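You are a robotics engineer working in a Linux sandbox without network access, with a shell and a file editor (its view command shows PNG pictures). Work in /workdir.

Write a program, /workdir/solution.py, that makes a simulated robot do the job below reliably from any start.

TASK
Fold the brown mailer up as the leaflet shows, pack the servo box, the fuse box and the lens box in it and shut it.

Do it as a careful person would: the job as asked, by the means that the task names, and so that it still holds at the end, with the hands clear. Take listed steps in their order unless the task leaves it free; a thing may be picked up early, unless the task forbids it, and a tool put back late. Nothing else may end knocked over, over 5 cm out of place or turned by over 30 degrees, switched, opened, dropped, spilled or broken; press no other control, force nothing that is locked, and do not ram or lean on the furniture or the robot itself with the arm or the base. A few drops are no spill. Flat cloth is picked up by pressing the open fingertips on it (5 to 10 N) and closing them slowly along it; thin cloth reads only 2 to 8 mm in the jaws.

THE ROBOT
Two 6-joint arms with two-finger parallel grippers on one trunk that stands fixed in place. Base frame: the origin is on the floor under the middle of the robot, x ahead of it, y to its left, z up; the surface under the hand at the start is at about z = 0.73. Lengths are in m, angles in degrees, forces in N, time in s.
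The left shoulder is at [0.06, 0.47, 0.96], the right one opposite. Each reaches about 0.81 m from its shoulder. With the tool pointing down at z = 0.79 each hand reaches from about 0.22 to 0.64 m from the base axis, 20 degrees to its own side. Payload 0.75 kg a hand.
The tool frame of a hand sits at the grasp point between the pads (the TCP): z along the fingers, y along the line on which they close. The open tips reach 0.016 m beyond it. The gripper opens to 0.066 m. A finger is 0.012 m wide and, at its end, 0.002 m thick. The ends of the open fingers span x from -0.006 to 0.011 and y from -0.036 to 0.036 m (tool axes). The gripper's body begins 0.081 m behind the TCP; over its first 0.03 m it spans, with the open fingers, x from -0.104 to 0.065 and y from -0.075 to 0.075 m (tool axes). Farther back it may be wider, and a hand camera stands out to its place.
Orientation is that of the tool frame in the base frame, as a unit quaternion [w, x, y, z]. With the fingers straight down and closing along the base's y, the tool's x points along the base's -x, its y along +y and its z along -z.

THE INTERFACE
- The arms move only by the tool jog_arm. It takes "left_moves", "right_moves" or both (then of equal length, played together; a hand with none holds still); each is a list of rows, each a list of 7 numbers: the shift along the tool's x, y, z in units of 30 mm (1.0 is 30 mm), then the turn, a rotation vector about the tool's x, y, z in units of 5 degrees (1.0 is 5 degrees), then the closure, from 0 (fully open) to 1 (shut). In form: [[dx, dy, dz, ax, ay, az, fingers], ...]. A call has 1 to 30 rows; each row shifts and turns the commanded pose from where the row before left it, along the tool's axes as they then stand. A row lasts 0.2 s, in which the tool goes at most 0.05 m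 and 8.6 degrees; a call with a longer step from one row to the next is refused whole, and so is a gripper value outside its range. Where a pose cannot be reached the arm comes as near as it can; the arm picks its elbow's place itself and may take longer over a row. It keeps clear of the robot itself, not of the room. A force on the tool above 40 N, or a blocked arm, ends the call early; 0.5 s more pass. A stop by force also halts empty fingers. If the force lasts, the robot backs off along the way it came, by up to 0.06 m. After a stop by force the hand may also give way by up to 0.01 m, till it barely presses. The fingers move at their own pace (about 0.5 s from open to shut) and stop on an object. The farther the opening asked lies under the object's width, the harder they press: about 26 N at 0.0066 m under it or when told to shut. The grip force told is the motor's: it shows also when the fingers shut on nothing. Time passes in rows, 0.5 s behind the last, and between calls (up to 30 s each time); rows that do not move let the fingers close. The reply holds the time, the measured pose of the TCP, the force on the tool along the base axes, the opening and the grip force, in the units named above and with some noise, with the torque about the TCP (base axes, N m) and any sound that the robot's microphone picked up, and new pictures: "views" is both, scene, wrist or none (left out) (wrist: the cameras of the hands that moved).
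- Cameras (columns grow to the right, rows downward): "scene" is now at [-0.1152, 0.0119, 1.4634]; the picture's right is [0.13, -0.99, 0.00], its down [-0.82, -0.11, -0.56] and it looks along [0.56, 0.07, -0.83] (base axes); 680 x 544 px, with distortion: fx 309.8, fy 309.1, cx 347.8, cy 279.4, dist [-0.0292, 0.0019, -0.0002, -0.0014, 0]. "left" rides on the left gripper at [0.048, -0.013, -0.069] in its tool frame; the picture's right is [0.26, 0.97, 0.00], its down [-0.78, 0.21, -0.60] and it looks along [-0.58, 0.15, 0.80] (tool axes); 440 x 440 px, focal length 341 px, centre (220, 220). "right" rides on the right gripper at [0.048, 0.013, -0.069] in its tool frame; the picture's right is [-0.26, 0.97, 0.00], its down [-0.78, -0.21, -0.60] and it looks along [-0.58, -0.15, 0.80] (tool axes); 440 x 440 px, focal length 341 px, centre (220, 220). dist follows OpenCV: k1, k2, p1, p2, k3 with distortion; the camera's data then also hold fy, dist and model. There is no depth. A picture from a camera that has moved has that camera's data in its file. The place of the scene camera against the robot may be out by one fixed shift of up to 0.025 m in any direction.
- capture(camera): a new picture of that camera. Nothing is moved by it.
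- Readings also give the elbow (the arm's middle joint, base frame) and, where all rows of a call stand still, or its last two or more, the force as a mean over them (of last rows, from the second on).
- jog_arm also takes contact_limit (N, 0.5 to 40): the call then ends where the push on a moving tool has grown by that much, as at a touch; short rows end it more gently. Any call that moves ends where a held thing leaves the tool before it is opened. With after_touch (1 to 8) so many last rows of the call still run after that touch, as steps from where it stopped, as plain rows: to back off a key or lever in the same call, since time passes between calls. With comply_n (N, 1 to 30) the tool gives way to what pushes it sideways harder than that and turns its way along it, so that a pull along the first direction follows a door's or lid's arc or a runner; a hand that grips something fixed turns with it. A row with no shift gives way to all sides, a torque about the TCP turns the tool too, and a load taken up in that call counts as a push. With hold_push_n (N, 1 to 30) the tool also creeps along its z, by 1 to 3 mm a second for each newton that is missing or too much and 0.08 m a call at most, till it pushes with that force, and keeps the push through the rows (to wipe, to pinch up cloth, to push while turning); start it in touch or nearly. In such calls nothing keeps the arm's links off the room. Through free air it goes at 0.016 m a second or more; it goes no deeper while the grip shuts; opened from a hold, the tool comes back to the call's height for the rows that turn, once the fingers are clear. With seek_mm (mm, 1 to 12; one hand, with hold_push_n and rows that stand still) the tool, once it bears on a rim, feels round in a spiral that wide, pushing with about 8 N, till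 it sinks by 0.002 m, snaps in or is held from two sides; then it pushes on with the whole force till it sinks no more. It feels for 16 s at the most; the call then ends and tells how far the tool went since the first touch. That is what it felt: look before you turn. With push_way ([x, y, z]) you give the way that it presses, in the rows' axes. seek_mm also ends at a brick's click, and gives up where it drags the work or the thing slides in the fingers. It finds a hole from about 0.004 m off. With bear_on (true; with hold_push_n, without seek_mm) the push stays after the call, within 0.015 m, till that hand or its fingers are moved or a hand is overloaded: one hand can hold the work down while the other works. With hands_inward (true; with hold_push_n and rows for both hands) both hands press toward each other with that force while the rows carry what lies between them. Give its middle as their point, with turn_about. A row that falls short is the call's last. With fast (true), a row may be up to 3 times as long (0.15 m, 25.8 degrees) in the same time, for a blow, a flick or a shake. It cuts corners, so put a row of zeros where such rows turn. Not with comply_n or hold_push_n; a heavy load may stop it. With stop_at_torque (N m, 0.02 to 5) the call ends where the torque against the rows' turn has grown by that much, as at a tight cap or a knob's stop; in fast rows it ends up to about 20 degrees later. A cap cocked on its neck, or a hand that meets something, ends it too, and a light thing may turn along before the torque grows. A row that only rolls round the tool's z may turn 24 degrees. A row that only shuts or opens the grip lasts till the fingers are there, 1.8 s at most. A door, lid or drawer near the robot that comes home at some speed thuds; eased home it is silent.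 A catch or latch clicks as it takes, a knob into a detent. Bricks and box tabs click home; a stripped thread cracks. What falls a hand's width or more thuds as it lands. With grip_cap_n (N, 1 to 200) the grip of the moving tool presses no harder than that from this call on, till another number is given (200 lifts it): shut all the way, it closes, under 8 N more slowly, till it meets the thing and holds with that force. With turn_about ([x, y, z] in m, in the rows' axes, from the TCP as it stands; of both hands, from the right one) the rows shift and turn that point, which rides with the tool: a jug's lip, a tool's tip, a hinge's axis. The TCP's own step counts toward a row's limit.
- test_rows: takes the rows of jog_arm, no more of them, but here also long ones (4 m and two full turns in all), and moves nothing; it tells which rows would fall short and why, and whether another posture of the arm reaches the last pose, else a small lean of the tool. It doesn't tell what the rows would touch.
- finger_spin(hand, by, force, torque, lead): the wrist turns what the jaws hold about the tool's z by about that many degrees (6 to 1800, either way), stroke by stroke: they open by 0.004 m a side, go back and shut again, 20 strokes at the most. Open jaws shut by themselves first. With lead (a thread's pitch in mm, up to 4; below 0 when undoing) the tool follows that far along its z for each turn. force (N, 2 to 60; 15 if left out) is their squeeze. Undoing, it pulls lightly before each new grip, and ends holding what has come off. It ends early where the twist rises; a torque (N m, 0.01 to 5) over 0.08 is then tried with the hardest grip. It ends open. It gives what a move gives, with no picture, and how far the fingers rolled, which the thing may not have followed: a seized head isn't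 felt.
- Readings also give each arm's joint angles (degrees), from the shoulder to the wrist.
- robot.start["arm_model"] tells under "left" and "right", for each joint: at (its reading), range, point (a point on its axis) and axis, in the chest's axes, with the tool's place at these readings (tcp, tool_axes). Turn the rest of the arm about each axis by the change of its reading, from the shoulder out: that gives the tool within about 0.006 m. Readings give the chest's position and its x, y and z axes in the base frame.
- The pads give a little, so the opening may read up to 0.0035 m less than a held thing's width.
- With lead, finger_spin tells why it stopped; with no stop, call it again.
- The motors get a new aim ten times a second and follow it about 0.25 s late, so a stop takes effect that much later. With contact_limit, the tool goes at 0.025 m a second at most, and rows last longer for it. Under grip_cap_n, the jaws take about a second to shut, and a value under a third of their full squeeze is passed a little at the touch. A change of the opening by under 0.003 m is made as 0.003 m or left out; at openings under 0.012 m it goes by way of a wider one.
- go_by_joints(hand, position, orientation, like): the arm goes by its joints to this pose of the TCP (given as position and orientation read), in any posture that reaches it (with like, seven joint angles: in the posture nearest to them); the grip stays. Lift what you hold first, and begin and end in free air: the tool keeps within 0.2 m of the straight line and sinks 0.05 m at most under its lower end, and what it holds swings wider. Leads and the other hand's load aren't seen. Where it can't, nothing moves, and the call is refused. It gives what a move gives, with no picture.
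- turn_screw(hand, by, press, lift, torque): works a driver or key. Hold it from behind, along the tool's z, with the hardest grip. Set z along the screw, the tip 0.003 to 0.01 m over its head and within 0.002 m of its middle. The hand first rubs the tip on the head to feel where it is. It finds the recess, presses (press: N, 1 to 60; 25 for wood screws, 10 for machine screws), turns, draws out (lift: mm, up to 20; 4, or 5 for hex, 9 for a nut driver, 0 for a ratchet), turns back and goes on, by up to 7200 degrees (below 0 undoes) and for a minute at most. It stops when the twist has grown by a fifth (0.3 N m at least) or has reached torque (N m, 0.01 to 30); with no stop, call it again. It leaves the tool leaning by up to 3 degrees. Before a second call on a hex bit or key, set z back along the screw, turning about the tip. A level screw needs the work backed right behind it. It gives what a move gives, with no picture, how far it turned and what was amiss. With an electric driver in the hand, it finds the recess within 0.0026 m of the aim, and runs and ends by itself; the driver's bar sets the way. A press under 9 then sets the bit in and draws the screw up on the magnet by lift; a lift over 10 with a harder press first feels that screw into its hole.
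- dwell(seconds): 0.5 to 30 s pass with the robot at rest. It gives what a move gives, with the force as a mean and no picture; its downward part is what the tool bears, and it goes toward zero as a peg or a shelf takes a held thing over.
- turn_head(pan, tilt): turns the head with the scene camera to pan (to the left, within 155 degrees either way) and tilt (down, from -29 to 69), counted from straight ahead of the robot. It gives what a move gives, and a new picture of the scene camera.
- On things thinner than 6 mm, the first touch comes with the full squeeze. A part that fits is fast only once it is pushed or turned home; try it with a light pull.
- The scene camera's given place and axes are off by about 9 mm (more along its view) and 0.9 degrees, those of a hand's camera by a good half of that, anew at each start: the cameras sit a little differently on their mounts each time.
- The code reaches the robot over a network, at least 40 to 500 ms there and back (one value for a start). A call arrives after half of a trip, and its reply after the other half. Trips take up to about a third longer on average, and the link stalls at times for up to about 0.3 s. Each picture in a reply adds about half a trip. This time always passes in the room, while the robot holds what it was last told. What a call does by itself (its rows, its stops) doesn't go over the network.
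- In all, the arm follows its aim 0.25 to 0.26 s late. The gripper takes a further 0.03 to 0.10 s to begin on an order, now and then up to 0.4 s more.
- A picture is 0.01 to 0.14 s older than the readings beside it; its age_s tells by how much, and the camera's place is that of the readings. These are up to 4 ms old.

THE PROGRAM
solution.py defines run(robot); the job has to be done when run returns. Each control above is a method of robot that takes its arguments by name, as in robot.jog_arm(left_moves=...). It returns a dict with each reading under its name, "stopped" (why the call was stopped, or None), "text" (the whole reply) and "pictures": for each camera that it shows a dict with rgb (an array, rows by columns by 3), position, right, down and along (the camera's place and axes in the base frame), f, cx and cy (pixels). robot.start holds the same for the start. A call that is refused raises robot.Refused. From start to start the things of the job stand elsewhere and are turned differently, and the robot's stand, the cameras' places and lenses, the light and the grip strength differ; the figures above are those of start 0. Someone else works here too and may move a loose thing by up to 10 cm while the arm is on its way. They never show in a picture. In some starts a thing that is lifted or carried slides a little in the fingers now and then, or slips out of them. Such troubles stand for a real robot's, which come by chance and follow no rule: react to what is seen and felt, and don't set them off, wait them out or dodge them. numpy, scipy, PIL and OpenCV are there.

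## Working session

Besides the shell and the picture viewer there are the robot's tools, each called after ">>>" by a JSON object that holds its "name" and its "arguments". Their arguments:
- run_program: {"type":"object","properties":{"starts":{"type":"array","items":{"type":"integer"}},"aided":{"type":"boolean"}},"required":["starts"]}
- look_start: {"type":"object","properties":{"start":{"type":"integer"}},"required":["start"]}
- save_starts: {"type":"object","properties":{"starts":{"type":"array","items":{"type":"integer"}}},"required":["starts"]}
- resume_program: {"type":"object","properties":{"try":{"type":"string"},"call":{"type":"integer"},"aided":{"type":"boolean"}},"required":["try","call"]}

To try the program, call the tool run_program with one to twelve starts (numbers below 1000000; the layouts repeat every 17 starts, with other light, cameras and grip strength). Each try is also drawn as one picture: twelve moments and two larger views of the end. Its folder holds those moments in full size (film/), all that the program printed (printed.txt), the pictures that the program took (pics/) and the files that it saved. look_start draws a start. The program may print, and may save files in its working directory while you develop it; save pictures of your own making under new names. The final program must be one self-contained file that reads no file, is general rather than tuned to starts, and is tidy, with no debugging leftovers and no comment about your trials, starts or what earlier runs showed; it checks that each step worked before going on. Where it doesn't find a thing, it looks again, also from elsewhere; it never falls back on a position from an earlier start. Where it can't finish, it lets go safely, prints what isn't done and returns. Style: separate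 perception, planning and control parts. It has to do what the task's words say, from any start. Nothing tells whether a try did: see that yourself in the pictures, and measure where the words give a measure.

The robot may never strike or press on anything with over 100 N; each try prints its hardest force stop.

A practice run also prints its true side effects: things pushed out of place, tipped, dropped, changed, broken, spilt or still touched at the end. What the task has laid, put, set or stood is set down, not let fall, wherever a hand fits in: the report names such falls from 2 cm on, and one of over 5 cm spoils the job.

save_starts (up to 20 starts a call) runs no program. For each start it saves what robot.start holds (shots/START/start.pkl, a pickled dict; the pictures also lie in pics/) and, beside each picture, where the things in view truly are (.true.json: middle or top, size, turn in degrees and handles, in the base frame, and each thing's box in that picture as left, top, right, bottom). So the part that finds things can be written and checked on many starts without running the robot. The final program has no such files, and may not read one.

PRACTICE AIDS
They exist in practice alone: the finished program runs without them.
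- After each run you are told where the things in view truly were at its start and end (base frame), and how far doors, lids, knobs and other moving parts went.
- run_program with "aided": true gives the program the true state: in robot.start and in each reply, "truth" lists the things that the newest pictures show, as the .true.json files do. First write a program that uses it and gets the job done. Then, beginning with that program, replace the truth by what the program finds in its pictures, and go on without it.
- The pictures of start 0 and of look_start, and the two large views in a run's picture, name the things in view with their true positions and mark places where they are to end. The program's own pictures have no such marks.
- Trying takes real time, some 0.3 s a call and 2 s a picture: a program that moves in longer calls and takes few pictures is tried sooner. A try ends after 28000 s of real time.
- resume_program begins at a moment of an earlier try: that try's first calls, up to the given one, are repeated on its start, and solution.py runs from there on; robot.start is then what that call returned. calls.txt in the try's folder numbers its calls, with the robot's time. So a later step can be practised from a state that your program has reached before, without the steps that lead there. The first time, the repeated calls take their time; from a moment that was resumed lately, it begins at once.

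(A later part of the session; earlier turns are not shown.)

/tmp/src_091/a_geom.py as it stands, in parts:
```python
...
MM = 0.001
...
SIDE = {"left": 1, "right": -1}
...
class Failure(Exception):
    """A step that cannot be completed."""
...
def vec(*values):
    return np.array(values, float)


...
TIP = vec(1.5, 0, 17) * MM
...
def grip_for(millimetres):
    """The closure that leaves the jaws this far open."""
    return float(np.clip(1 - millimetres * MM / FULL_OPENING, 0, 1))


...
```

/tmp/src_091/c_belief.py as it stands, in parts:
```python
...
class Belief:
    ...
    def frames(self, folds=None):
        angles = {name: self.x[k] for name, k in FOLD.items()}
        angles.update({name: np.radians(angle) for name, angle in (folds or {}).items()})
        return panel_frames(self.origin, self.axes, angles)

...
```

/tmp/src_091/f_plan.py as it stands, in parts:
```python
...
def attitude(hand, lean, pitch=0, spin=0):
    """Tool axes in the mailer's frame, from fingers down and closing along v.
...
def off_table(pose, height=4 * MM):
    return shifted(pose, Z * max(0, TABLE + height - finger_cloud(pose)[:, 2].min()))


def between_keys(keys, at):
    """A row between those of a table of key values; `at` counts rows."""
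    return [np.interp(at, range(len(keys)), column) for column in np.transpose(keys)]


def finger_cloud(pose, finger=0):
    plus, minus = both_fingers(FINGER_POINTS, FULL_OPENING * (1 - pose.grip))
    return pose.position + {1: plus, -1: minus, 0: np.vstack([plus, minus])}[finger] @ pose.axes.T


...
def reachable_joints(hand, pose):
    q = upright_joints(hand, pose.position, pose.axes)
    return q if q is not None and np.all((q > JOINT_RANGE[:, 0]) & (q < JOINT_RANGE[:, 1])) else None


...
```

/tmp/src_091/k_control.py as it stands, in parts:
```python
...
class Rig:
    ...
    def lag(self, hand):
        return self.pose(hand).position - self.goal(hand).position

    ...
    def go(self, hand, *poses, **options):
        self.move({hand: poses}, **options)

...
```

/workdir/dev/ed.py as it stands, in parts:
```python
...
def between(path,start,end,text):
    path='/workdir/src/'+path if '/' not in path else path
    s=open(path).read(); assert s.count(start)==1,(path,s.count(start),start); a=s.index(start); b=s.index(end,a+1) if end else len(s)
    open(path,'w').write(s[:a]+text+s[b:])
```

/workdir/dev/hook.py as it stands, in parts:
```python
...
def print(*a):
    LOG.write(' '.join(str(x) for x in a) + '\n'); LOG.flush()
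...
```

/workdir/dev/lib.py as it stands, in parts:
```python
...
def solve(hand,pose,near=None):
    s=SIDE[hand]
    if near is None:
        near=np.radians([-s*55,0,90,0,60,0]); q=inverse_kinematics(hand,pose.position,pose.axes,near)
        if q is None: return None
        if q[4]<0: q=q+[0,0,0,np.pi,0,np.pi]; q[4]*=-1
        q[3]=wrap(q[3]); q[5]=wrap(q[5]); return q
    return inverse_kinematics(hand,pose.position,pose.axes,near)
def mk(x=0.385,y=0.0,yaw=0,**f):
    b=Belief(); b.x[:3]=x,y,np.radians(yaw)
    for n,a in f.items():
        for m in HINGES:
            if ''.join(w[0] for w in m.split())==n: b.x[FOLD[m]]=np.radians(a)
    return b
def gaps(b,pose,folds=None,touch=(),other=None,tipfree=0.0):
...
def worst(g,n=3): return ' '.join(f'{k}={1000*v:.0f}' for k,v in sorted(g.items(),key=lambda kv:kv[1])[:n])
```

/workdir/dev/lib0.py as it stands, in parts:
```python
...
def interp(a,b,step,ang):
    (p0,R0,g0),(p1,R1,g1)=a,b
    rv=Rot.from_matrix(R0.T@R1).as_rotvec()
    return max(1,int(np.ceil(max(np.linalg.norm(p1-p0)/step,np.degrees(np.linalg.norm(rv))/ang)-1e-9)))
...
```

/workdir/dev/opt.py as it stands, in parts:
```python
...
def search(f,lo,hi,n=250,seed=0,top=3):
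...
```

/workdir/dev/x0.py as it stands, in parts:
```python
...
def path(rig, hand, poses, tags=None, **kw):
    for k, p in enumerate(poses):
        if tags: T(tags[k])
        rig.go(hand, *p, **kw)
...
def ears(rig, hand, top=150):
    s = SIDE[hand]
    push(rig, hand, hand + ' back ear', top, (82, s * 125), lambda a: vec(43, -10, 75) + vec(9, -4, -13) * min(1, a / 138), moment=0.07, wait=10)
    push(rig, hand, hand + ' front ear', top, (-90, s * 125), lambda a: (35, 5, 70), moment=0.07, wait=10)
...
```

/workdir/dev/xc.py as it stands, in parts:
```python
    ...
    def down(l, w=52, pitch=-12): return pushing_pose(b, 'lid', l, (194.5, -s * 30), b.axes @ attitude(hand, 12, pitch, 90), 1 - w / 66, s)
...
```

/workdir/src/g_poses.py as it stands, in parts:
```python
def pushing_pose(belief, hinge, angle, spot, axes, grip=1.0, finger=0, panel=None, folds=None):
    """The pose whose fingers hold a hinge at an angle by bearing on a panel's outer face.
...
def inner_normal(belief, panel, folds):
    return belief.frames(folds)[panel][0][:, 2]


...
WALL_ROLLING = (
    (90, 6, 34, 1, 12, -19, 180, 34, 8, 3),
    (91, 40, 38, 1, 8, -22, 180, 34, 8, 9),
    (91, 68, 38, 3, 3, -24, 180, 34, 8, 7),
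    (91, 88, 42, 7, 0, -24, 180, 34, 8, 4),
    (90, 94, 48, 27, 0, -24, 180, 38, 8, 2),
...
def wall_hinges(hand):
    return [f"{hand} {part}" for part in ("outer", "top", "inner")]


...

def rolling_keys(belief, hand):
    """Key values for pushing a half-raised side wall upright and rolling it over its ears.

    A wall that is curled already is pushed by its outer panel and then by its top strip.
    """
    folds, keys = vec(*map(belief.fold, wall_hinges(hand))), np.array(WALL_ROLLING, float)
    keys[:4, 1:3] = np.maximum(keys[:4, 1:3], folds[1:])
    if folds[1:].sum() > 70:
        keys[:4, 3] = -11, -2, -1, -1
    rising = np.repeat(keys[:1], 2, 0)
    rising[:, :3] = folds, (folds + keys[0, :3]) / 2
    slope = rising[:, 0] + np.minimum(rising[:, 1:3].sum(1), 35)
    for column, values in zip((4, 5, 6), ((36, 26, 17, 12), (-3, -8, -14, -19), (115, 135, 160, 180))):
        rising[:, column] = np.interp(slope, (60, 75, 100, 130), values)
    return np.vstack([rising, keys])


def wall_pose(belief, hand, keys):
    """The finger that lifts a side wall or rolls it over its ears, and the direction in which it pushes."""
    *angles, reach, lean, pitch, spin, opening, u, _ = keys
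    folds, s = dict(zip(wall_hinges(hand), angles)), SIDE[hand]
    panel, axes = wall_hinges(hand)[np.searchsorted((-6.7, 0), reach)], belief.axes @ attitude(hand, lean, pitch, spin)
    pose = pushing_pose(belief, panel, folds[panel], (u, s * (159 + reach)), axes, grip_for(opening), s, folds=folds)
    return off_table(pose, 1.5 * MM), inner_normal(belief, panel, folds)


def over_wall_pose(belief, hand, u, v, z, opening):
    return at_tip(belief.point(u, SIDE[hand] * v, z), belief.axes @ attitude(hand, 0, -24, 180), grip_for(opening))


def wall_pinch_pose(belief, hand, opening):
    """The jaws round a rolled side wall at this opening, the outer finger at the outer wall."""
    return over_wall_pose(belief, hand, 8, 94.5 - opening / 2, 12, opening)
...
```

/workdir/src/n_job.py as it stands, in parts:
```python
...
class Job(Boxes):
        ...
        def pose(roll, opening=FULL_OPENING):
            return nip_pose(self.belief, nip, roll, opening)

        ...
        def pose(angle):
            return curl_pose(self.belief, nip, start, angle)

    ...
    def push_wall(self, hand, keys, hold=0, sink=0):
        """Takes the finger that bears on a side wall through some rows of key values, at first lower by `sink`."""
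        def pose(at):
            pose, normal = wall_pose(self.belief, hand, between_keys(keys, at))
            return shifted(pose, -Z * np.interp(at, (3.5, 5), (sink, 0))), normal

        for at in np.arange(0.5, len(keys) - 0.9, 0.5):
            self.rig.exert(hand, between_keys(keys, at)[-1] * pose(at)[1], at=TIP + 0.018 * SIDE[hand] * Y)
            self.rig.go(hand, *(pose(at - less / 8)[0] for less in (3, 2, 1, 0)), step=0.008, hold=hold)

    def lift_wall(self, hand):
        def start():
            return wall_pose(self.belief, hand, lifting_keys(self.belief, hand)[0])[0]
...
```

```bash
cd /workdir; cat > /tmp/lagw.py <<'X'
import re,sys,glob,numpy as np
for d in sorted(glob.glob('runs/09[12]_start*')):
    L=open(d+'/log.txt').read().split('\n'); cur=[]; out=[]
    for i,l in enumerate(L):
        if 'fold_wall/push_wall' in l and l.startswith('#'):
            e=re.search(r' e(-?\d+),(-?\d+),(-?\d+)',l); cur.append(np.linalg.norm([int(x) for x in e.groups()]))
        elif cur and l.startswith('#') and 'push_wall' not in l:
            ok='click' in ' '.join(L[i:i+22])
            out.append(('*' if ok else 'x')+' '.join(f'{x:.0f}' for x in cur)); cur=[]
    print(d[5:], ' | '.join(out[:3]))
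X
python3 /tmp/lagw.py | cut -c1-170
```

```text
091_start0 *9 8 7 5 3 3 5 6 6 6 7 6 5 4 | *9 9 6 5 5 7 8 9 8 6 7 2 3 1
091_start1 *7 7 5 2 2 3 4 9 7 6 5 4 3 5 | *9 10 7 4 4 4 5 9 5 5 4 3 3 3
091_start10 x7 7 5 4 3 3 4 9 7 6 5 2 3 2 | *8 8 6 3 3 5 5 7 6 5 4 4 4 4
091_start12 *9 8 6 2 1 2 2 9 9 8 10 8 4 4 | *7 8 5 3 2 3 3 8 7 7 7 6 5 3
091_start13 *8 6 4 3 2 2 4 9 8 6 7 5 5 3 | *7 7 5 3 3 4 5 9 8 6 5 5 4 3
091_start14 *8 7 5 3 3 5 5 5 4 5 5 4 3 2 | *7 8 6 2 2 4 3 8 7 6 6 4 3 4
091_start16 *6 8 4 0 2 2 4 7 7 8 9 5 5 5 | *8 8 6 3 4 5 6 8 8 7 6 2 3 2
091_start2 x8 7 6 3 2 3 5 6 6 7 8 7 7 6 | x10 11 11 13 13 14 14 14 13 13 18 26 4 2 | x11 12 11 13 13 14 14 14 13 13 14 5 2 2
091_start3 x11 10 7 5 4 6 7 7 6 5 4 1 2 2 | x9 9 10 10 11 11 12 12 13 11 10 8 7 5 | x12 13 18 19 20 20 20 21 19 18 22 29 40
091_start5 *7 6 5 3 4 5 5 7 9 8 7 5 5 3 | *7 7 5 2 4 5 6 8 8 8 6 4 5 3
091_start7 *7 6 4 3 3 4 4 9 8 6 5 4 3 2 | *8 8 4 3 3 4 5 7 8 7 8 5 4 4
091_start8 *10 9 6 3 3 4 4 7 6 5 5 3 4 2 | *7 6 6 2 3 4 5 6 7 6 6 4 4 3
092_start11 *8 6 5 4 | *5 4 9 10 8 8 7 2 3 2 | *9 9 6 3
092_start12 x8 7 7 4 | *4 3 5 9 10 9 8 4 4 5 | x6 6 4 4
092_start13 x9 8 8 5 | x6 5 6 9 8 8 7 4 4 4 | x10 11 14 17
092_start15 x7 9 6 3 | x3 3 4 8 7 6 6 4 3 3 | x8 10 12 13
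092_start16 *9 9 6 3 | *2 2 4 8 7 7 7 4 3 4 | *8 9 6 4
092_start18 x8 8 5 1 | x2 2 5 8 7 6 7 4 5 5 | x9 11 15 18
092_start2 *7 7 6 3 | *3 4 5 8 7 6 5 4 3 4 | *7 7 5 3
092_start3 *8 8 6 3 | *3 4 7 9 8 7 7 4 3 2 | *9 9 7 4
092_start4 x8 7 4 3 | *2 2 3 7 7 6 5 4 4 2 | *7 6 4 2
092_start6 x7 8 6 2 | x1 2 5 9 8 7 7 4 4 1 | x9 10 9 9
092_start7 *9 8 6 3 | *3 4 3 8 6 6 4 2 4 1 | *7 7 5 3
092_start9 x7 6 5 3 | *4 5 5 7 7 6 5 4 4 3 | x8 6 6 3
```

```bash
cd /workdir; dev/E <<'X'
sub('g_poses.py','''    A wall that is curled already is pushed by its outer panel and then by its top strip.
''','''    A wall that is curled already is raised by its outer panel, from where the finger climbs onto its top strip.
''','''    if folds[1:].sum() > 70:
        keys[:4, 3] = -11, -2, -1, -1
''','''    if folds[1:].sum() > 70:
        keys = np.vstack([keys[:1], keys])
        keys[:2, 0], keys[:2, -1], keys[:5, 3] = 80, (1, 0), (-10, 0, -1, -1, 0)
''')
sub('n_job.py','''            self.rig.go(hand, *(pose(at - less / 8)[0] for less in (3, 2, 1, 0)), step=0.008, hold=hold)
''','''            self.rig.go(hand, *(pose(at - less / 8)[0] for less in (3, 2, 1, 0)), step=0.008, hold=hold)
            if np.linalg.norm(self.rig.lag(hand)) > 14 * MM:
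                raise Failure("the wall does not give way")
''')
X
grep -h "lift_wall/push_wall" runs/092_start*/log.txt | grep -o " e[-0-9]*,[-0-9]*,[-0-9]*" | tr -d ' e' | awk -F, '{n=sqrt($1*$1+$2*$2+$3*$3); printf "%d\n", n}' | sort -n | uniq -c | tr '\n' ';'
python3 dev/mk.py 7 092_start6 488 092_start13 498 RETRIES=2
```

```text
      4 0;     64 1;     81 2;    117 3;     41 4;     24 5;      5 6;resume 092_start6 call 488 t 1164.9
resume 092_start13 call 498 t 1148.5
```

>>> {"name": "resume_program", "arguments": {"try": "092_start6", "call": 488, "aided": true}}

```text
start 6: the program ran to its end; ended at 1424 s after 102 calls; force stops 0; side effects: none; picture: runs/095_start6/film.png
truly, at the start (base frame, m): brown mailer middle [0.344, 0.061, 0.731], turned -100.0 degrees; servo box middle [0.464, -0.163, 0.739], turned 73.0 degrees; brown mailer inside top [0.348, 0.061, 0.733], turned -100.0 degrees; fuse box middle [0.3, 0.353, 0.739], turned -173.0 degrees; lens box middle [0.423, 0.326, 0.739], turned 26.0 degrees; measuring glass middle [0.405, 0.43, 0.763], turned -70.0 degrees; brown mailer right outer wall middle [0.322, -0.06, 0.731], turned to -0.0 degrees (shut 90.0, open 0.0); brown mailer right front ear middle [0.241, -0.037, 0.731], turned to -0.0 degrees (shut 90.0, open 0.0); brown mailer right wall top middle [0.317, -0.092, 0.731], turned to 0.0 degrees (shut 90.0, open 0.0); brown mailer right inner wall middle [0.311, -0.124, 0.731], turned to 0.0 degrees (shut 90.0, open 0.0); hopper cover middle [0.3, 0.495, 0.742], turned -90.0 degrees; brown mailer left inner wall middle [0.377, 0.247, 0.731], turned to 0.0 degrees (shut 90.0, open 0.0); brown mailer right back ear middle [0.407, -0.067, 0.731], turned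 to 0.0 degrees (shut 90.0, open 0.0); brown mailer left wall top middle [0.371, 0.215, 0.731], turned to 0.0 degrees (shut 90.0, open 0.0); brown mailer front wall middle [0.26, 0.076, 0.731], turned to 0.0 degrees (shut 90.0, open 0.0); glass cradle middle [0.51, 0.435, 0.742], turned -90.0 degrees
truly, at the end (base frame, m): brown mailer middle [0.379, 0.008, 0.731], turned -92.0 degrees; servo box middle [0.484, -0.182, 0.739], turned 0.0 degrees; brown mailer inside top [0.383, 0.008, 0.733], turned -92.0 degrees; fuse box middle [0.3, 0.353, 0.739], turned -173.0 degrees; lens box middle [0.423, 0.326, 0.739], turned 26.0 degrees; measuring glass middle [0.405, 0.43, 0.763], turned -70.0 degrees; hopper cover middle [0.3, 0.495, 0.742], turned -90.0 degrees; clamp knob middle [0.28, 0.615, 0.741], turned -90.0 degrees; brown mailer right inner wall middle [0.372, -0.178, 0.744], turned to 24.2 degrees (shut 90.0, open 0.0); swing arm middle [0.359, 0.612, 0.741], turned -96.0 degrees; glass cradle middle [0.51, 0.435, 0.742], turned -90.0 degrees; brown mailer left wall top middle [0.383, 0.137, 0.781], turned to 57.2 degrees (shut 90.0, open 0.0); brown mailer left inner wall middle [0.382, 0.109, 0.794], turned to 51.3 degrees (shut 90.0, open 0.0); brown mailer right wall top middle [0.373, -0.148, 0.732], turned to -0.2 degrees (shut 90.0, open 0.0); brown mailer left lid wing middle [0.458, 0.109, 0.845], turned to 1.6 degrees (shut 90.0, open 0.0); brown mailer left outer wall middle [0.383, 0.12, 0.755], turned to 50.9 degrees (shut 90.0, open 0.0)
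truly, parts that move: brown mailer right outer wall turns from 90 (shut) to 0 (open) degrees: -0 at the start, -0 to 0.8 on the way, 0.5 at the end; brown mailer right front ear turns from 90 (shut) to 0 (open) degrees: -0 at the start, -0 to 94.2 on the way, 94.2 at the end; brown mailer right wall top turns from 90 (shut) to 0 (open) degrees: 0 at the start, -0.2 to 0 on the way, -0.2 at the end; brown mailer right inner wall turns from 90 (shut) to 0 (open) degrees: 0 at the start, 0 to 24.2 on the way, 24.2 at the end; brown mailer left inner wall turns from 90 (shut) to 0 (open) degrees: 0 at the start, 0 to 65.3 on the way, 51.3 at the end; brown mailer right back ear turns from 90 (shut) to 0 (open) degrees: 0 at the start, 0 to 80.8 on the way, 80.7 at the end; brown mailer left wall top turns from 90 (shut) to 0 (open) degrees: 0 at the start, 0 to 78.2 on the way, 57.2 at the end; brown mailer front wall turns from 90 (shut) to 0 (open) degrees: 0 at the start, 0 to 92.4 on the way, 81.7 at the end
STOPPED in fold and lock one side wall: lock the left wall
```

```bash
cd /workdir; grep -E "push_wall|pinch_wall|While|LOOK" runs/095_start6/log.txt | cut -c1-150 | head -32; cat /tmp/t4.py | head -40
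```

```text
#491 LOOK lock_side/stand_walls/approach right 1.3s dP6.3,4.3,0.3 
#499 LOOK lock_side/stand_walls/measure left 1.3s dP5.4,4.4,0.5 
#503 LOOK lock_side/stand_walls/measure left 1.5s dP5.3,2.9,0.3 lfe=83~1(89)! FALSE rbe=74~1(80)! FALSE rw=-2~1(0)! ri=27~1(24)! 
#506 LOOK lock_side/fold_wall/approach left 1.2s dP4.6,3.4,0.4 lfe=83~2(89)! FALSE rbe=74~2(79)! FALSE ri=27~1(24)! 
#509 lock_side/fold_wall/push_wall l:1,144,39 e-0,-1,1 F-0,2,-6 w33.8/0 | M372,11,0 f=88 b=86 lfe=89 lbe=88 lo=57 lt=57 li=51 rfe=93 rbe=79 ri=24
#510 lock_side/fold_wall/push_wall l:2,138,45 e-1,-1,1 F0,1,-4 w33.8/0 | M372,11,0 f=88 b=86 lfe=89 lbe=88 lo=66 lt=57 li=51 rfe=93 rbe=79 ri=24
#511 lock_side/fold_wall/push_wall l:6,131,51 e-1,-1,2 F-1,4,-3 w33.8/0 | M372,11,0 f=88 b=86 lfe=89 lbe=88 lo=73 lt=57 li=51 rfe=93 rbe=79 ri=24
#512 lock_side/fold_wall/push_wall l:8,124,53 e-1,-1,0 F-4,7,2 w33.8/0 | M372,11,0 f=88 b=86 lfe=89 lbe=88 lo=81 lt=57 li=51 rfe=93 rbe=78 ri=24
#513 lock_side/fold_wall/push_wall l:8,123,60 e-1,2,-1 F-1,2,-5 w33.8/0 | M372,11,0 f=88 b=86 lfe=89 lbe=88 lo=79 lt=57 li=51 rfe=93 rbe=78 ri=24
#514 lock_side/fold_wall/push_wall l:8,119,64 e-1,1,-0 F0,2,-4 w33.8/0 | M372,11,0 f=88 b=86 lfe=89 lbe=88 lo=51 lt=57 li=51 rfe=93 rbe=78 ri=24
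#515 lock_side/fold_wall/push_wall l:2,108,62 e-7,-4,-3 F-2,5,2 w33.8/0 | M372,11,0 f=88 b=86 lfe=89 lbe=88 lo=54 lt=60 li=53 rfe=92 rbe=78 ri=24
#516 lock_side/fold_wall/push_wall l:-0,102,61 e-9,-4,-4 F-3,8,6 w34.5/1 | M372,11,0 f=88 b=86 lfe=89 lbe=93 lo=57 lt=68 li=48 rfe=92 rbe=78 ri=24
#517 lock_side/fold_wall/push_wall l:-0,101,61 e-9,-4,-4 F-4,7,4 w33.8/0 | M372,10,0 f=88 b=86 lfe=89 lbe=95 lo=58 lt=66 li=50 rfe=92 rbe=78 ri=24
#518 lock_side/fold_wall/push_wall l:-1,101,62 e-9,-4,-4 F-4,7,5 w33.8/0 | M372,10,0 f=88 b=86 lfe=89 lbe=95 lo=58 lt=66 li=51 rfe=92 rbe=78 ri=24
#519 lock_side/fold_wall/push_wall l:1,102,62 e-7,-1,-3 F-5,6,4 w33.8/0 | M372,11,0 f=88 b=86 lfe=89 lbe=93 lo=57 lt=66 li=52 rfe=92 rbe=78 ri=24
#520 lock_side/fold_wall/push_wall l:3,103,62 e-5,0,-2 F-5,8,6 w33.8/0 | M372,11,0 f=88 b=86 lfe=89 lbe=93 lo=57 lt=65 li=52 rfe=92 rbe=77 ri=24
#521 lock_side/fold_wall/push_wall l:8,96,61 e-0,3,9 F-11,11,19 w35.4/0 | M375,10,-1 f=88 b=87 lfe=112 lbe=125 lo=63 lt=60 li=57 rfe=91 rbe=77 ri=24
#522 lock_side/fold_wall/push_wall l:13,90,61 e5,4,20 F-14,16,31 w37.7/0 | M377,9,-2 f=88 b=87 lfe=127 lbe=136 lo=65 lt=71 li=44 rfe=91 rbe=77 ri=24
While trying to lock the left wall: the wall does not give way.
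#534 LOOK lock_side/recover  3.8s dP7.0,4.9,0.6 lfe=87~4 lbe=88~4 lt=66~11(57)! li=46~13(51)! 
#537 LOOK lock_side/recover/measure left 13.1s dP5.8,2.6,0.2 lfe=84~1(95)! FALSE lt=60~3(57)! li=49~3(51)! 
#540 LOOK lock_side/recover/measure left 11.2s dP5.1,4.3,0.4 lfe=84~1(95)! FALSE lbe=84~1(88)! 
#544 LOOK lock_side/stand_walls/approach right 1.3s dP5.7,4.3,0.3 lfe=87~1(95)! FALSE 
#552 LOOK lock_side/stand_walls/measure left 1.5s dP5.6,3.8,0.4 lfe=85~1(95)! FALSE rbe=76~2(80)! 
#555 LOOK lock_side/fold_wall/approach left 1.2s dP5.4,3.7,0.3 lfe=85~1(95)! FALSE rbe=76~2(79)! 
#558 lock_side/fold_wall/push_wall l:2,144,38 e0,-1,1 F0,0,-5 w33.8/0 | M377,9,-1 f=91 b=88 lfe=95 lbe=88 lo=57 lt=57 li=51 rfe=93 rbe=79 ri=24
#559 lock_side/fold_wall/push_wall l:3,138,44 e-1,-1,1 F-0,1,-5 w33.8/0 | M377,9,-1 f=91 b=88 lfe=95 lbe=88 lo=65 lt=57 li=51 rfe=93 rbe=79 ri=24
#560 lock_side/fold_wall/push_wall l:6,131,50 e-1,-0,1 F-2,4,-3 w33.6/0 | M377,9,-1 f=91 b=88 lfe=95 lbe=88 lo=73 lt=57 li=51 rfe=93 rbe=79 ri=24
#561 lock_side/fold_wall/push_wall l:9,123,53 e-1,-1,0 F-5,6,2 w33.6/0 | M377,9,-1 f=91 b=88 lfe=95 lbe=88 lo=81 lt=57 li=51 rfe=93 rbe=79 ri=24
#562 lock_side/fold_wall/push_wall l:9,122,60 e0,1,-1 F1,1,-5 w33.6/0 | M377,9,-1 f=91 b=88 lfe=95 lbe=88 lo=80 lt=57 li=51 rfe=93 rbe=79 ri=24
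#563 lock_side/fold_wall/push_wall l:8,117,64 e-1,-0,0 F1,2,-4 w33.8/0 | M377,9,-1 f=91 b=88 lfe=95 lbe=88 lo=51 lt=57 li=51 rfe=93 rbe=79 ri=24
#564 lock_side/fold_wall/push_wall l:2,107,62 e-7,-4,-3 F-3,6,2 w33.8/0 | M377,9,-1 f=91 b=88 lfe=95 lbe=88 lo=53 lt=61 li=54 rfe=93 rbe=79 ri=24
import sys; sys.path.insert(0,'/workdir/dev')
from lib import *
def draw(run,calls,h):
    L={e['n']:e for e in pickle.load(open(glob.glob('/workdir/runs/'+run)[0]+'/log.pkl','rb'))}; tiles=[]
    for n in calls:
        e=L[n]; b=Belief(); b.x=e['x'].copy(); T=e['truth']; s=SIDE[h]
        folds={h+' outer':T[h+' outer wall']['now'],h+' top':T[h+' wall top']['now'],h+' inner':T[h+' inner wall']['now']}
        im=np.full((300,220,3),255,np.uint8); px=lambda p:(int((abs(p[1])-68)*5),int((92-p[2])*5))
        loc=lambda P:(P-b.origin)@b.axes*1000
        fr=b.frames(folds); dv=0
        piv=loc(vec(*T[h+' outer wall']['pivot'])); dv=abs(piv[1])-93
        for name,(a,c) in zip(folds,((93,152.3),(152.3,159),(159,216))):
            R,t=fr[name]; P=loc(np.array([(0,s*a,0),(0,s*c,0),(0,s*c,3),(0,s*a,3)])*MM@R.T+t); P[:,1]+=s*dv
            cv2.fillPoly(im,[np.array([px(p) for p in P])],(90,150,200))
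        p,a=b.arm(h,read_joints(e['reply'],h))[:2]; F=loc(finger_cloud(Pose(p,a,1-e['reply'][h+'_gripper_width']/0.066)))
        for q in F[F[:,2]<95]: cv2.circle(im,px(q),1,(0,0,0),-1)
        for z in (60,65,70): cv2.line(im,(0,(92-z)*5),(12,(92-z)*5),(0,0,255))
        cv2.putText(im,f"{n} "+'/'.join(f'{v:.0f}' for v in folds.values()),(4,292),0,0.45,(255,0,0)); tiles.append(im)
    return np.hstack(tiles)
cv2.imwrite('/tmp/roll.png',np.vstack([draw('091_start3',range(443,449),'left'),draw('092_start13',range(448,454),'right'),draw('092_start12',range(625,631),'left')]))
```

```bash
cd /workdir; dev/E <<'X'
between('g_poses.py','def rolling_keys','def over_wall_pose','''def rolling_keys(belief, hand):
    """Key values for pushing a half-raised side wall upright and rolling it over its ears."""
    folds, keys = vec(*map(belief.fold, wall_hinges(hand))), np.array(WALL_ROLLING, float)
    if folds[1:].sum() > 90:
        return clawing_keys(folds)
    keys[:4, 1:3] = np.maximum(keys[:4, 1:3], folds[1:])
    rising = np.repeat(keys[:1], 2, 0)
    rising[:, :3] = folds, (folds + keys[0, :3]) / 2
    slope = rising[:, 0] + np.minimum(rising[:, 1:3].sum(1), 35)
    for column, values in zip((4, 5, 6), ((36, 26, 17, 12), (-3, -8, -14, -19), (115, 135, 160, 180))):
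        rising[:, column] = np.interp(slope, (60, 75, 100, 130), values)
    return np.vstack([rising, keys])


def clawing_keys(folds):
    """Key values for a wall that is curled already: the outer finger raises it and the inner one folds it down."""
    stages = [(outer, -12, *(np.interp(outer, (45, 90), ends) for ends in ((42, 12), (-10, -19), (56, 45))))
              for outer in np.linspace(folds[0], 90, 3)] + [(90, -28, 4, -24, 40), (90, -46, 0, -24, 34)]
    return np.array([(outer, *folds[1:], reach, lean, pitch, 180, opening, 8, 2) for outer, reach, lean, pitch, opening in stages])


def wall_pose(belief, hand, keys):
    """The finger that lifts a side wall or rolls it over its ears, and the direction in which it pushes."""
    *angles, reach, lean, pitch, spin, opening, u, _ = keys
    folds, s = dict(zip(wall_hinges(hand), angles)), SIDE[hand]
    panel, finger = (hand + " inner", s) if reach > 0 else (hand + " outer", -s)
    axes = belief.axes @ attitude(hand, lean, pitch, spin)
    pose = pushing_pose(belief, panel, folds[panel], (u, s * (159 + reach)), axes, grip_for(opening), finger, folds=folds)
    return off_table(pose, 1.5 * MM), inner_normal(belief, panel, folds)


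''')
X
cat dev/lib.py | head -40; grep -n "def room_at\|def reach\|class Obstacles" -A6 src/f_plan.py | head -50
```

```text
import glob,pickle,sys,time,json
def load(extra=()):
    ns={}
    for f in sorted(glob.glob('/workdir/src/[a-y]_*.py'))+list(extra): exec(compile(open(f).read(),f,'exec'),ns)
    return ns
globals().update({k:v for k,v in load().items() if not k.startswith('__')})
np.set_printoptions(precision=3,suppress=True,linewidth=200)
def solve(hand,pose,near=None):
    s=SIDE[hand]
    if near is None:
        near=np.radians([-s*55,0,90,0,60,0]); q=inverse_kinematics(hand,pose.position,pose.axes,near)
        if q is None: return None
        if q[4]<0: q=q+[0,0,0,np.pi,0,np.pi]; q[4]*=-1
        q[3]=wrap(q[3]); q[5]=wrap(q[5]); return q
    return inverse_kinematics(hand,pose.position,pose.axes,near)
def mk(x=0.385,y=0.0,yaw=0,**f):
    b=Belief(); b.x[:3]=x,y,np.radians(yaw)
    for n,a in f.items():
        for m in HINGES:
            if ''.join(w[0] for w in m.split())==n: b.x[FOLD[m]]=np.radians(a)
    return b
def gaps(b,pose,folds=None,touch=(),other=None,tipfree=0.0):
    fr=b.frames(folds); F=finger_cloud(pose); B=body_cloud(pose); tipp=pose.position+pose.axes@TIP
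    Fs=F[(tipp-F)@pose.axes[:,2]>=tipfree-1e-9][::3]; out={}
    for n in PANELS:
        out[n]=panel_gap(fr,n,B if n in touch else np.vstack([B,Fs]))
    out['table']=B[:,2].min()-TABLE
    out['plate']=np.hypot(np.maximum(B[:,0]-0.18,0),np.maximum(B[:,2]-0.83,0)).min()
    if other is not None: out['hand']=cKDTree(np.vstack([body_cloud(other),finger_cloud(other)[::8]])).query(np.vstack([B,F[::8]]),distance_upper_bound=0.06)[0].min()
    return out
def worst(g,n=3): return ' '.join(f'{k}={1000*v:.0f}' for k,v in sorted(g.items(),key=lambda kv:kv[1])[:n])
77:def reachable_joints(hand, pose):
78-    q = upright_joints(hand, pose.position, pose.axes)
79-    return q if q is not None and np.all((q > JOINT_RANGE[:, 0]) & (q < JOINT_RANGE[:, 1])) else None
80-
81-
82-def arm_cloud(hand, joints, grip):
83-    """Points on the fingers, the hand and the forearm."""
--
119:class Obstacles:
120-    """What a hand keeps clear of: the mailer, the bay's bounds, and `others`, points on boxes and the other arm.
121-
122-    `load` holds points on what the hand carries, in the tool's frame.
123-    """
124-
125-    def __init__(self, hand, frames, bay, others, load=()):
--
137:    def room_at(self, pose, table=True):
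138-        """The gap at a pose; below zero where the arm cannot reach it."""
139-        joints = reachable_joints(self.hand, pose)
140-        return -1.0 if joints is None else self.gap(joints, pose.grip, table)
141-
142-
143-def joint_line(start, end, step=np.radians(6)):
```

```bash
cd /workdir; cat > /tmp/claw.py <<'X'
import sys; sys.path.insert(0,'/workdir/dev')
from lib import *
tiles=[]
for h,(o,t,i),y in (('left',(51,57,51),0.01),('right',(47,33,80),-0.025),('left',(45,60,110),0.08),('right',(50,20,72),0.05)):
    c=h[0]; b=mk(0.375,y,0,f=88,b=88,lfe=90,lbe=90,rfe=90,rbe=90,**{c+'o':o,c+'t':t,c+'i':i}); s=SIDE[h]
    keys=rolling_keys(b,h); row=[]
    for k in keys:
        p,n=wall_pose(b,h,k); folds=dict(zip(wall_hinges(h),k[:3]))
        q=reachable_joints(h,p)
        print(h,k[:8].round(0),None if q is None else np.degrees(q).round(0),worst(gaps(b,p,folds,touch=wall_hinges(h)[:1]),4))
        im=np.full((330,300,3),255,np.uint8); px=lambda p:(int((abs(p[1])-20)*2.2),int((140-p[2])*2.2))
        loc=lambda P:(P-b.origin)@b.axes*1000; fr=b.frames(folds)
        for name,(a,c_) in zip(folds,((93,152.3),(152.3,159),(159,216))):
            R,tt=fr[name]; P=loc(np.array([(0,s*a,0),(0,s*c_,0),(0,s*c_,3),(0,s*a,3)])*MM@R.T+tt)
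            cv2.fillPoly(im,[np.array([px(x) for x in P])],(90,150,200))
        cv2.rectangle(im,px((0,88,62)),px((0,91,3)),(0,0,255))
        for x in loc(finger_cloud(p)): cv2.circle(im,px(x),1,(0,0,0),-1)
        row.append(im)
    tiles.append(np.hstack(row))
cv2.imwrite('/tmp/claw.png',np.vstack(tiles))
X
python3 /tmp/claw.py | cut -c1-200
```

```text
left [ 51.  57.  51. -12.  38. -11. 180.  55.] [ -38.   27.  118.  -85.   23. -136.] left top=1 left inner=2 left wing=12 left front ear=24
left [ 70.  57.  51. -12.  25. -15. 180.  50.] [-46.  26. 112. -27.  16. 162.] left top=1 left inner=5 left wing=13 left back ear=23
left [ 90.  57.  51. -12.  12. -19. 180.  45.] [-54.  30. 102.  17.  28. 115.] left top=1 left inner=8 left back ear=9 left front ear=12
left [ 90.  57.  51. -28.   4. -24. 180.  40.] [-58.  35.  99.  33.  34.  98.] left inner=-1 left top=4 left back ear=4 left front ear=5
left [ 90.  57.  51. -46.   0. -24. 180.  34.] [-59.  38.  96.  34.  38.  95.] left inner=-1 left back ear=4 left top=4 left front ear=5
right [ 47.  33.  80. -12.  41. -10. 180.  56.] [ 34.  26. 121.  90.  28. 128.] right top=1 right inner=5 right wing=15 right front ear=25
right [ 68.  33.  80. -12.  26. -15. 180.  50.] None right top=1 right inner=5 right wing=13 right back ear=24
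right [ 90.  33.  80. -12.  12. -19. 180.  45.] [  53.   28.  105.  -17.   26. -116.] right top=2 right inner=6 right back ear=8 right front ear=11
right [ 90.  33.  80. -28.   4. -24. 180.  40.] [ 57.  33. 102. -34.  33. -97.] right inner=-1 right back ear=3 right top=4 right front ear=6
right [ 90.  33.  80. -46.   0. -24. 180.  34.] [ 58.  37.  99. -36.  36. -95.] right inner=-1 right top=3 right back ear=3 right front ear=5
left [ 45.  60. 110. -12.  42. -10. 180.  56.] [ -25.   24.  128.  -90.   34. -119.] left top=1 left inner=6 left wing=18 left front ear=25
left [ 68.  60. 110. -12.  27. -14. 180.  50.] [ -36.   20.  124.  -58.   16. -159.] left top=1 left inner=7 left wing=12 left back ear=26
left [ 90.  60. 110. -12.  12. -19. 180.  45.] [-47.  23. 116.  15.  21. 121.] left top=1 left inner=7 left back ear=9 left front ear=12
left [ 90.  60. 110. -28.   4. -24. 180.  40.] [-52.  27. 113.  39.  26.  95.] left top=4 left back ear=4 left front ear=5 left inner=9
left [ 90.  60. 110. -46.   0. -24. 180.  34.] [-53.  31. 111.  42.  29.  92.] left back ear=4 left top=4 left front ear=5 left inner=10
right [ 50.  20.  72. -12.  39. -11. 180.  55.] [ 44.  31. 109.  78.  21. 149.] right inner=-1 right top=1 right wing=13 right front ear=25
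right [ 70.  20.  72. -12.  25. -15. 180.  50.] [  51.   32.  101.   15.   19. -145.] right inner=-1 right top=2 right wing=13 right back ear=23
right [ 90.  20.  72. -12.  12. -19. 180.  45.] [  58.   37.   88.  -16.   35. -112.] right inner=-0 right top=2 right back ear=8 right front ear=11
right [ 90.  20.  72. -28.   4. -24. 180.  40.] [  62.   42.   83.  -29.   42. -100.] right inner=-1 right back ear=3 right top=4 right front ear=6
right [ 90.  20.  72. -46.   0. -24. 180.  34.] [ 62.  46.  80. -30.  46. -98.] right inner=-1 right top=3 right back ear=3 right front ear=5
```

View /tmp/claw.png

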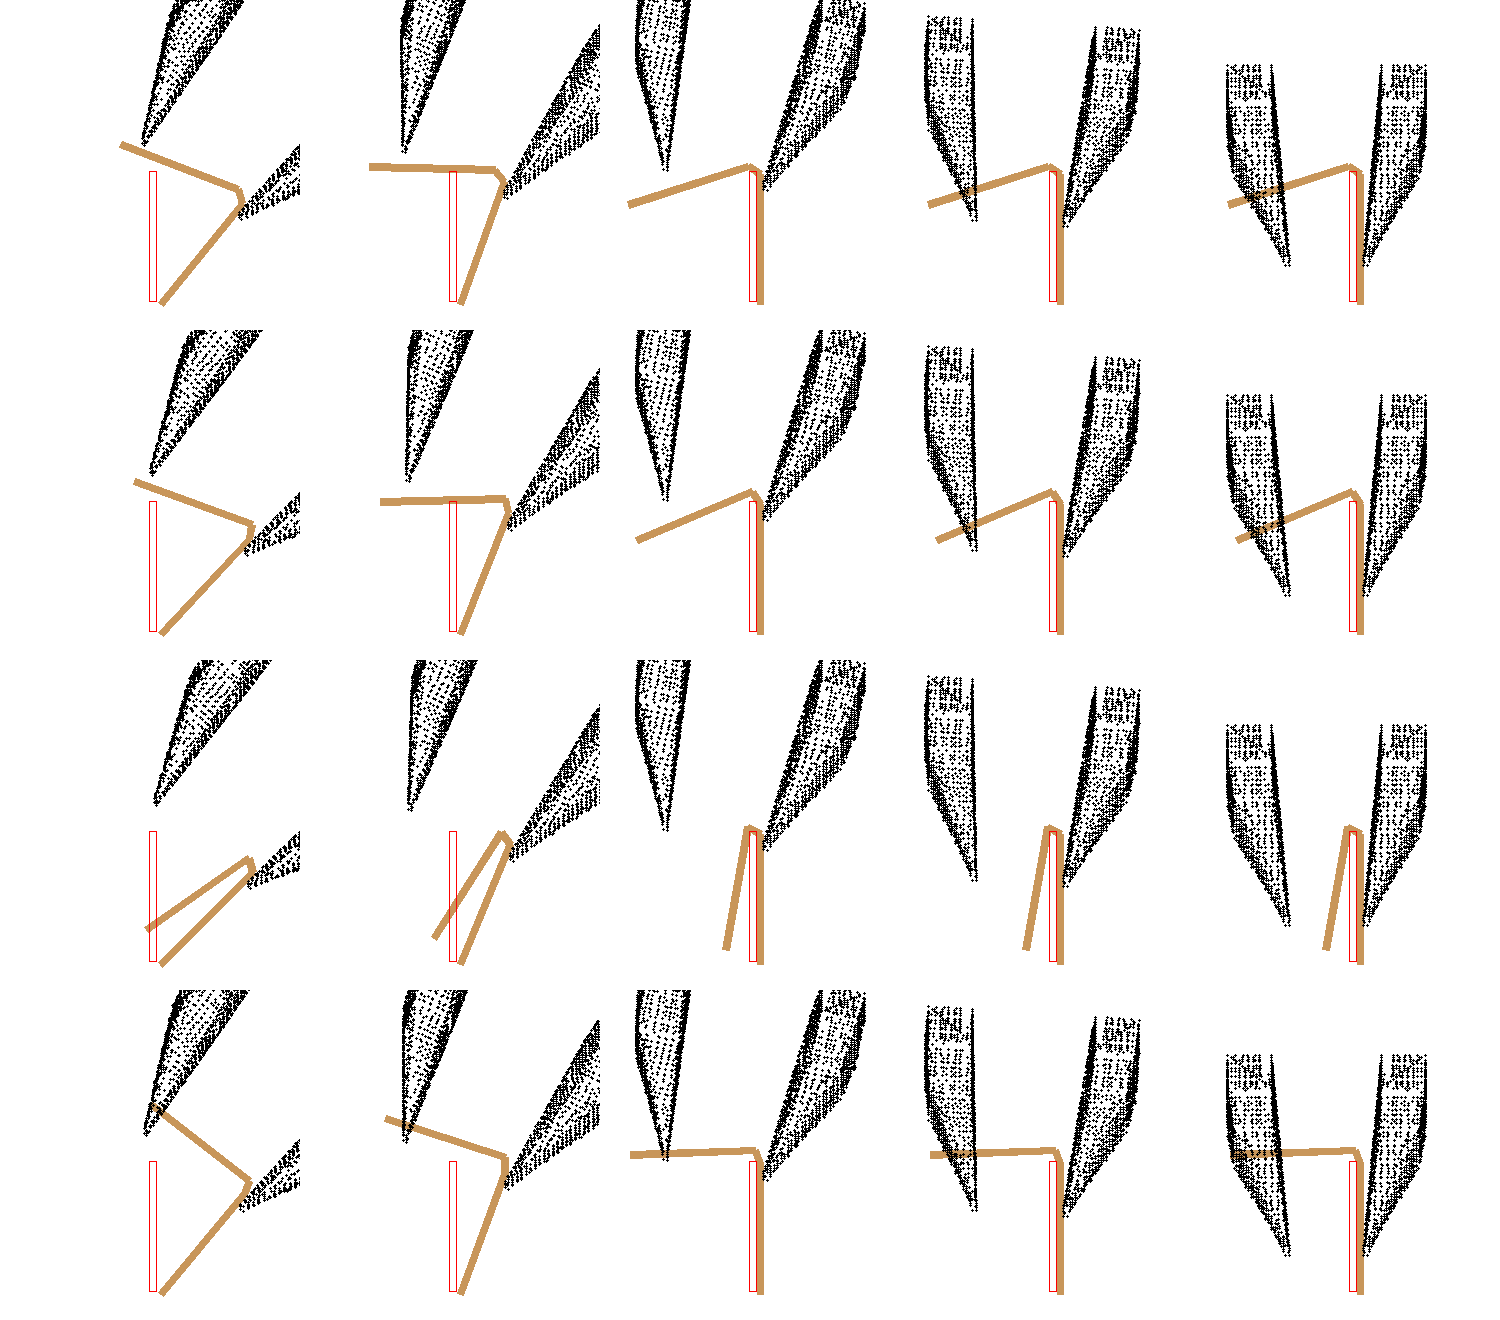

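```bash
cd /workdir; cat > /tmp/claw2.py <<'X'
import sys; sys.path.insert(0,'/workdir/dev')
from lib import *
def keys_for(folds,lean0,pitch0,spin0,open0,u0):
    st=[(o,-12,*(np.interp(o,(45,90),e) for e in ((lean0,12),(pitch0,-19),(spin0,180),(open0,45),(u0,8)))) for o in np.linspace(folds[0],90,3)]
    return np.array([(o,*folds[1:],*r,2) for o,*r in st])
for par in ((42,0,140,62,8),(42,0,150,60,8),(42,-5,140,62,8),(42,8,150,60,8),(38,0,150,62,8),(42,0,130,66,8)):
    out=[]
    for h,(o,t,i),y in (('left',(51,57,51),0.01),('right',(47,33,80),-0.025),('left',(45,50,55),0.1),('right',(45,50,55),0.1),('left',(45,50,55),-0.06),('right',(45,50,55),-0.06)):
        c=h[0]; b=mk(0.375,y,0,f=88,b=88,lfe=90,lbe=90,rfe=90,rbe=90,**{c+'o':o,c+'t':t,c+'i':i}); s=SIDE[h]
        keys=keys_for((o,t,i),*par); near=None; qs=[]; g=1
        for at in np.linspace(2,0,9):
            k=between_keys(keys,at); p,n=wall_pose(b,h,k); near=solve(h,p,near); qs.append(np.degrees(near))
            gg=gaps(b,p,dict(zip(wall_hinges(h),k[:3])),touch=wall_hinges(h)[:2]); gi=gg.pop(h+' inner'); g=min(g,*gg.values())
        qs=np.array(qs); f=((p.position+p.axes@(TIP+Y*s*k[7]*MM/2))-b.origin)@b.axes*1000
        out.append(f"q6 {np.abs(qs[:,5]).max():.0f} q5 {qs[:,4].min():.0f} g{1000*g:.0f} gi{1000*gi:.0f} u{f[0]:.0f}")
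    print(par,' | '.join(out))
X
python3 /tmp/claw2.py | cut -c1-250
```

```text
(42, 0, 140, 62, 8) q6 169 q5 22 g-1 gi2 u41 | q6 172 q5 21 g-1 gi3 u45 | q6 182 q5 17 g-1 gi-1 u48 | q6 150 q5 29 g-1 gi-1 u48 | q6 158 q5 26 g-1 gi-1 u48 | q6 177 q5 19 g-1 gi-1 u48
(42, 0, 150, 60, 8) q6 177 q5 22 g-1 gi3 u32 | q6 181 q5 21 g-1 gi4 u36 | q6 191 q5 17 g-1 gi-1 u38 | q6 160 q5 28 g-1 gi-1 u38 | q6 168 q5 26 g-1 gi-1 u38 | q6 186 q5 19 g-1 gi-1 u38
(42, -5, 140, 62, 8) q6 176 q5 20 g-1 gi5 u38 | q6 180 q5 19 g-1 gi4 u43 | q6 190 q5 16 g-1 gi-1 u45 | q6 157 q5 25 g-1 gi-0 u45 | q6 166 q5 23 g-1 gi-1 u45 | q6 185 q5 18 g-1 gi-0 u45
(42, 8, 150, 60, 8) q6 168 q5 25 g-1 gi-1 u36 | q6 171 q5 24 g-1 gi0 u40 | q6 180 q5 18 g-1 gi-1 u43 | q6 151 q5 34 g-1 gi-1 u43 | q6 158 q5 31 g-1 gi-1 u43 | q6 175 q5 21 g-1 gi-1 u43
(38, 0, 150, 62, 8) q6 168 q5 23 g-1 gi0 u33 | q6 173 q5 22 g-1 gi2 u37 | q6 184 q5 18 g-1 gi-1 u39 | q6 149 q5 30 g-1 gi-1 u39 | q6 158 q5 28 g-1 gi-1 u39 | q6 178 q5 20 g-1 gi-1 u39
(42, 0, 130, 66, 8) q6 160 q5 22 g-1 gi2 u50 | q6 162 q5 22 g-1 gi2 u56 | q6 174 q5 17 g-1 gi2 u59 | q6 140 q5 29 g-1 gi2 u59 | q6 148 q5 27 g-1 gi2 u59 | q6 168 q5 20 g-1 gi2 u59
```

```bash
cd /workdir; sed -i 's/^for par in .*/for par in ((42,0,130,66,-20),(42,0,125,66,-22),(40,2,125,66,-22),(44,-3,122,66,-22)):/; s/g=min(g,\*gg.values())/g=min(g,*gg.values()); W=worst(gg,1) if min(gg.values())==g else W/; s/g{1000\*g:.0f} gi/{W} gi/' /tmp/claw2.py; python3 /tmp/claw2.py | cut -c1-330; grep -n "def work_places" -A12 src/h_layout.py
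```

```text
(42, 0, 130, 66, -20) q6 163 q5 21 left wing=-1 gi1 u26 | q6 166 q5 21 right wing=-0 gi1 u29 | q6 177 q5 17 left wing=-1 gi-0 u31 | q6 144 q5 27 right wing=-1 gi-1 u31 | q6 153 q5 25 left wing=-1 gi-0 u31 | q6 171 q5 19 right wing=-1 gi-1 u31
(42, 0, 125, 66, -22) q6 160 q5 21 left wing=-1 gi-0 u28 | q6 162 q5 21 right wing=-0 gi-1 u31 | q6 174 q5 17 left wing=-0 gi-1 u32 | q6 140 q5 27 right wing=-0 gi-1 u32 | q6 148 q5 25 left wing=-0 gi-1 u32 | q6 168 q5 19 right wing=-0 gi-1 u32
(40, 2, 125, 66, -22) q6 153 q5 23 left wing=-1 gi-1 u28 | q6 155 q5 22 right wing=-1 gi-1 u31 | q6 168 q5 18 left wing=-1 gi-1 u33 | q6 132 q5 29 right wing=-1 gi-1 u33 | q6 141 q5 27 left wing=-1 gi-1 u33 | q6 161 q5 20 right wing=-1 gi-1 u33
(44, -3, 122, 66, -22) q6 166 q5 19 left wing=3 gi2 u28 | q6 169 q5 19 right wing=3 gi2 u31 | q6 179 q5 16 left wing=3 gi-1 u33 | q6 148 q5 24 right wing=2 gi-1 u33 | q6 156 q5 22 left wing=3 gi-1 u33 | q6 174 q5 18 right wing=2 gi-1 u33
3:def work_places(bay):
4-    """Where the mailer is to lie (x, y, yaw): while it is flat, and once its back wall is up.
5-
6-    That is a little to one side, since the hand on that side has to reach right across it.
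7-    """
8-    y = np.clip(0.02 if bay.right > -0.3 else -0.02, bay.right + 0.245, bay.left - 0.33)
9-    return vec(min(0.28, bay.far - 0.29), y, 0), vec(0.38, y, 0)
10-
11-
12-def hand_for(y):
13-    return "left" if y > 0 else "right"
14-
15-
```

```bash
cd /workdir; sed -i "s/^for par in .*/for par in ((44,-6,115,66,-26),(42,-6,120,66,-24),(38,-6,128,66,-22),(34,-6,135,66,-18),(30,-6,145,66,-12),(26,-8,150,66,-8)):/; s/,0.1)/,0.067)/g; s/-0.06)/-0.078)/g; s/(45,50,55)/(48,50,58)/g" /tmp/claw2.py; python3 /tmp/claw2.py | sed 's/left //g; s/right //g' | cut -c1-330
```

```text
(44, -6, 115, 66, -26) q6 167 q5 18 wing=7 gi3 u28 | q6 169 q5 17 wing=6 gi2 u30 | q6 175 q5 16 wing=6 gi0 u30 | q6 153 q5 20 wing=6 gi2 u30 | q6 151 q5 20 wing=6 gi0 u30 | q6 177 q5 16 wing=6 gi2 u30
(42, -6, 120, 66, -24) q6 166 q5 18 wing=6 gi3 u26 | q6 169 q5 18 wing=6 gi3 u29 | q6 175 q5 16 wing=5 gi1 u29 | q6 151 q5 20 wing=5 gi2 u29 | q6 148 q5 21 wing=5 gi1 u29 | q6 177 q5 16 wing=5 gi2 u29
(38, -6, 128, 66, -22) q6 161 q5 19 wing=6 gi2 u23 | q6 166 q5 18 wing=5 gi3 u26 | q6 173 q5 17 wing=4 gi-0 u25 | q6 144 q5 22 wing=5 gi1 u25 | q6 141 q5 22 wing=4 gi-0 u25 | q6 175 q5 16 wing=5 gi1 u25
(34, -6, 135, 66, -18) q6 154 q5 20 wing=7 gi-0 u21 | q6 161 q5 20 wing=1 gi0 u24 | q6 169 q5 18 wing=5 gi-1 u24 | q6 136 q5 23 wing=2 gi-1 u24 | q6 132 q5 24 wing=5 gi-1 u24 | q6 171 q5 17 wing=2 gi-1 u24
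(30, -6, 145, 66, -12) q6 149 q5 22 wing=3 gi-1 u19 | q6 156 q5 21 wing=5 gi-1 u21 | q6 166 q5 19 wing=5 gi-1 u21 | q6 131 q5 25 wing=5 gi-1 u21 | q6 128 q5 26 wing=5 gi-1 u21 | q6 168 q5 18 wing=5 gi-1 u21
(26, -8, 150, 66, -8) q6 140 q5 22 wing=3 gi-1 u18 | q6 148 q5 21 wing=3 gi-1 u20 | q6 159 q5 19 wing=3 gi-1 u19 | q6 123 q5 26 wing=3 gi-0 u19 | q6 121 q5 27 wing=3 gi-1 u19 | q6 162 q5 19 wing=3 gi-0 u19
```

```bash
cd /workdir; dev/E <<'X'
between('g_poses.py','def clawing_keys','def wall_pose','''def clawing_keys(folds):
    """Key values for a wall that is curled already: the outer finger raises it and the inner one folds it down."""
    low, upright = vec(-12, 38, -7, 126, 66, -22, 1), vec(-12, 12, -19, 180, 45, 8, 2)
    stages = [(outer, *between_keys([low, upright], np.interp(outer, (45, 90), (0, 1)))) for outer in np.linspace(folds[0], 90, 3)]
    stages += [(90, -28, 4, -24, 180, 40, 8, 2), (90, -46, 0, -24, 180, 34, 8, 2)]
    return np.array([(outer, *folds[1:], *rest) for outer, *rest in stages])


''')
X
grep -n "def between_keys" -A5 src/*.py; python3 dev/mk.py 7 092_start6 488 092_start13 498 RETRIES=2
```

```text
src/f_plan.py:34:def between_keys(keys, at):
src/f_plan.py-35-    """A row between those of a table of key values; `at` counts rows."""
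src/f_plan.py-36-    return [np.interp(at, range(len(keys)), column) for column in np.transpose(keys)]
src/f_plan.py-37-
src/f_plan.py-38-
src/f_plan.py-39-def finger_cloud(pose, finger=0):
resume 092_start6 call 488 t 1164.9
resume 092_start13 call 498 t 1148.5
```

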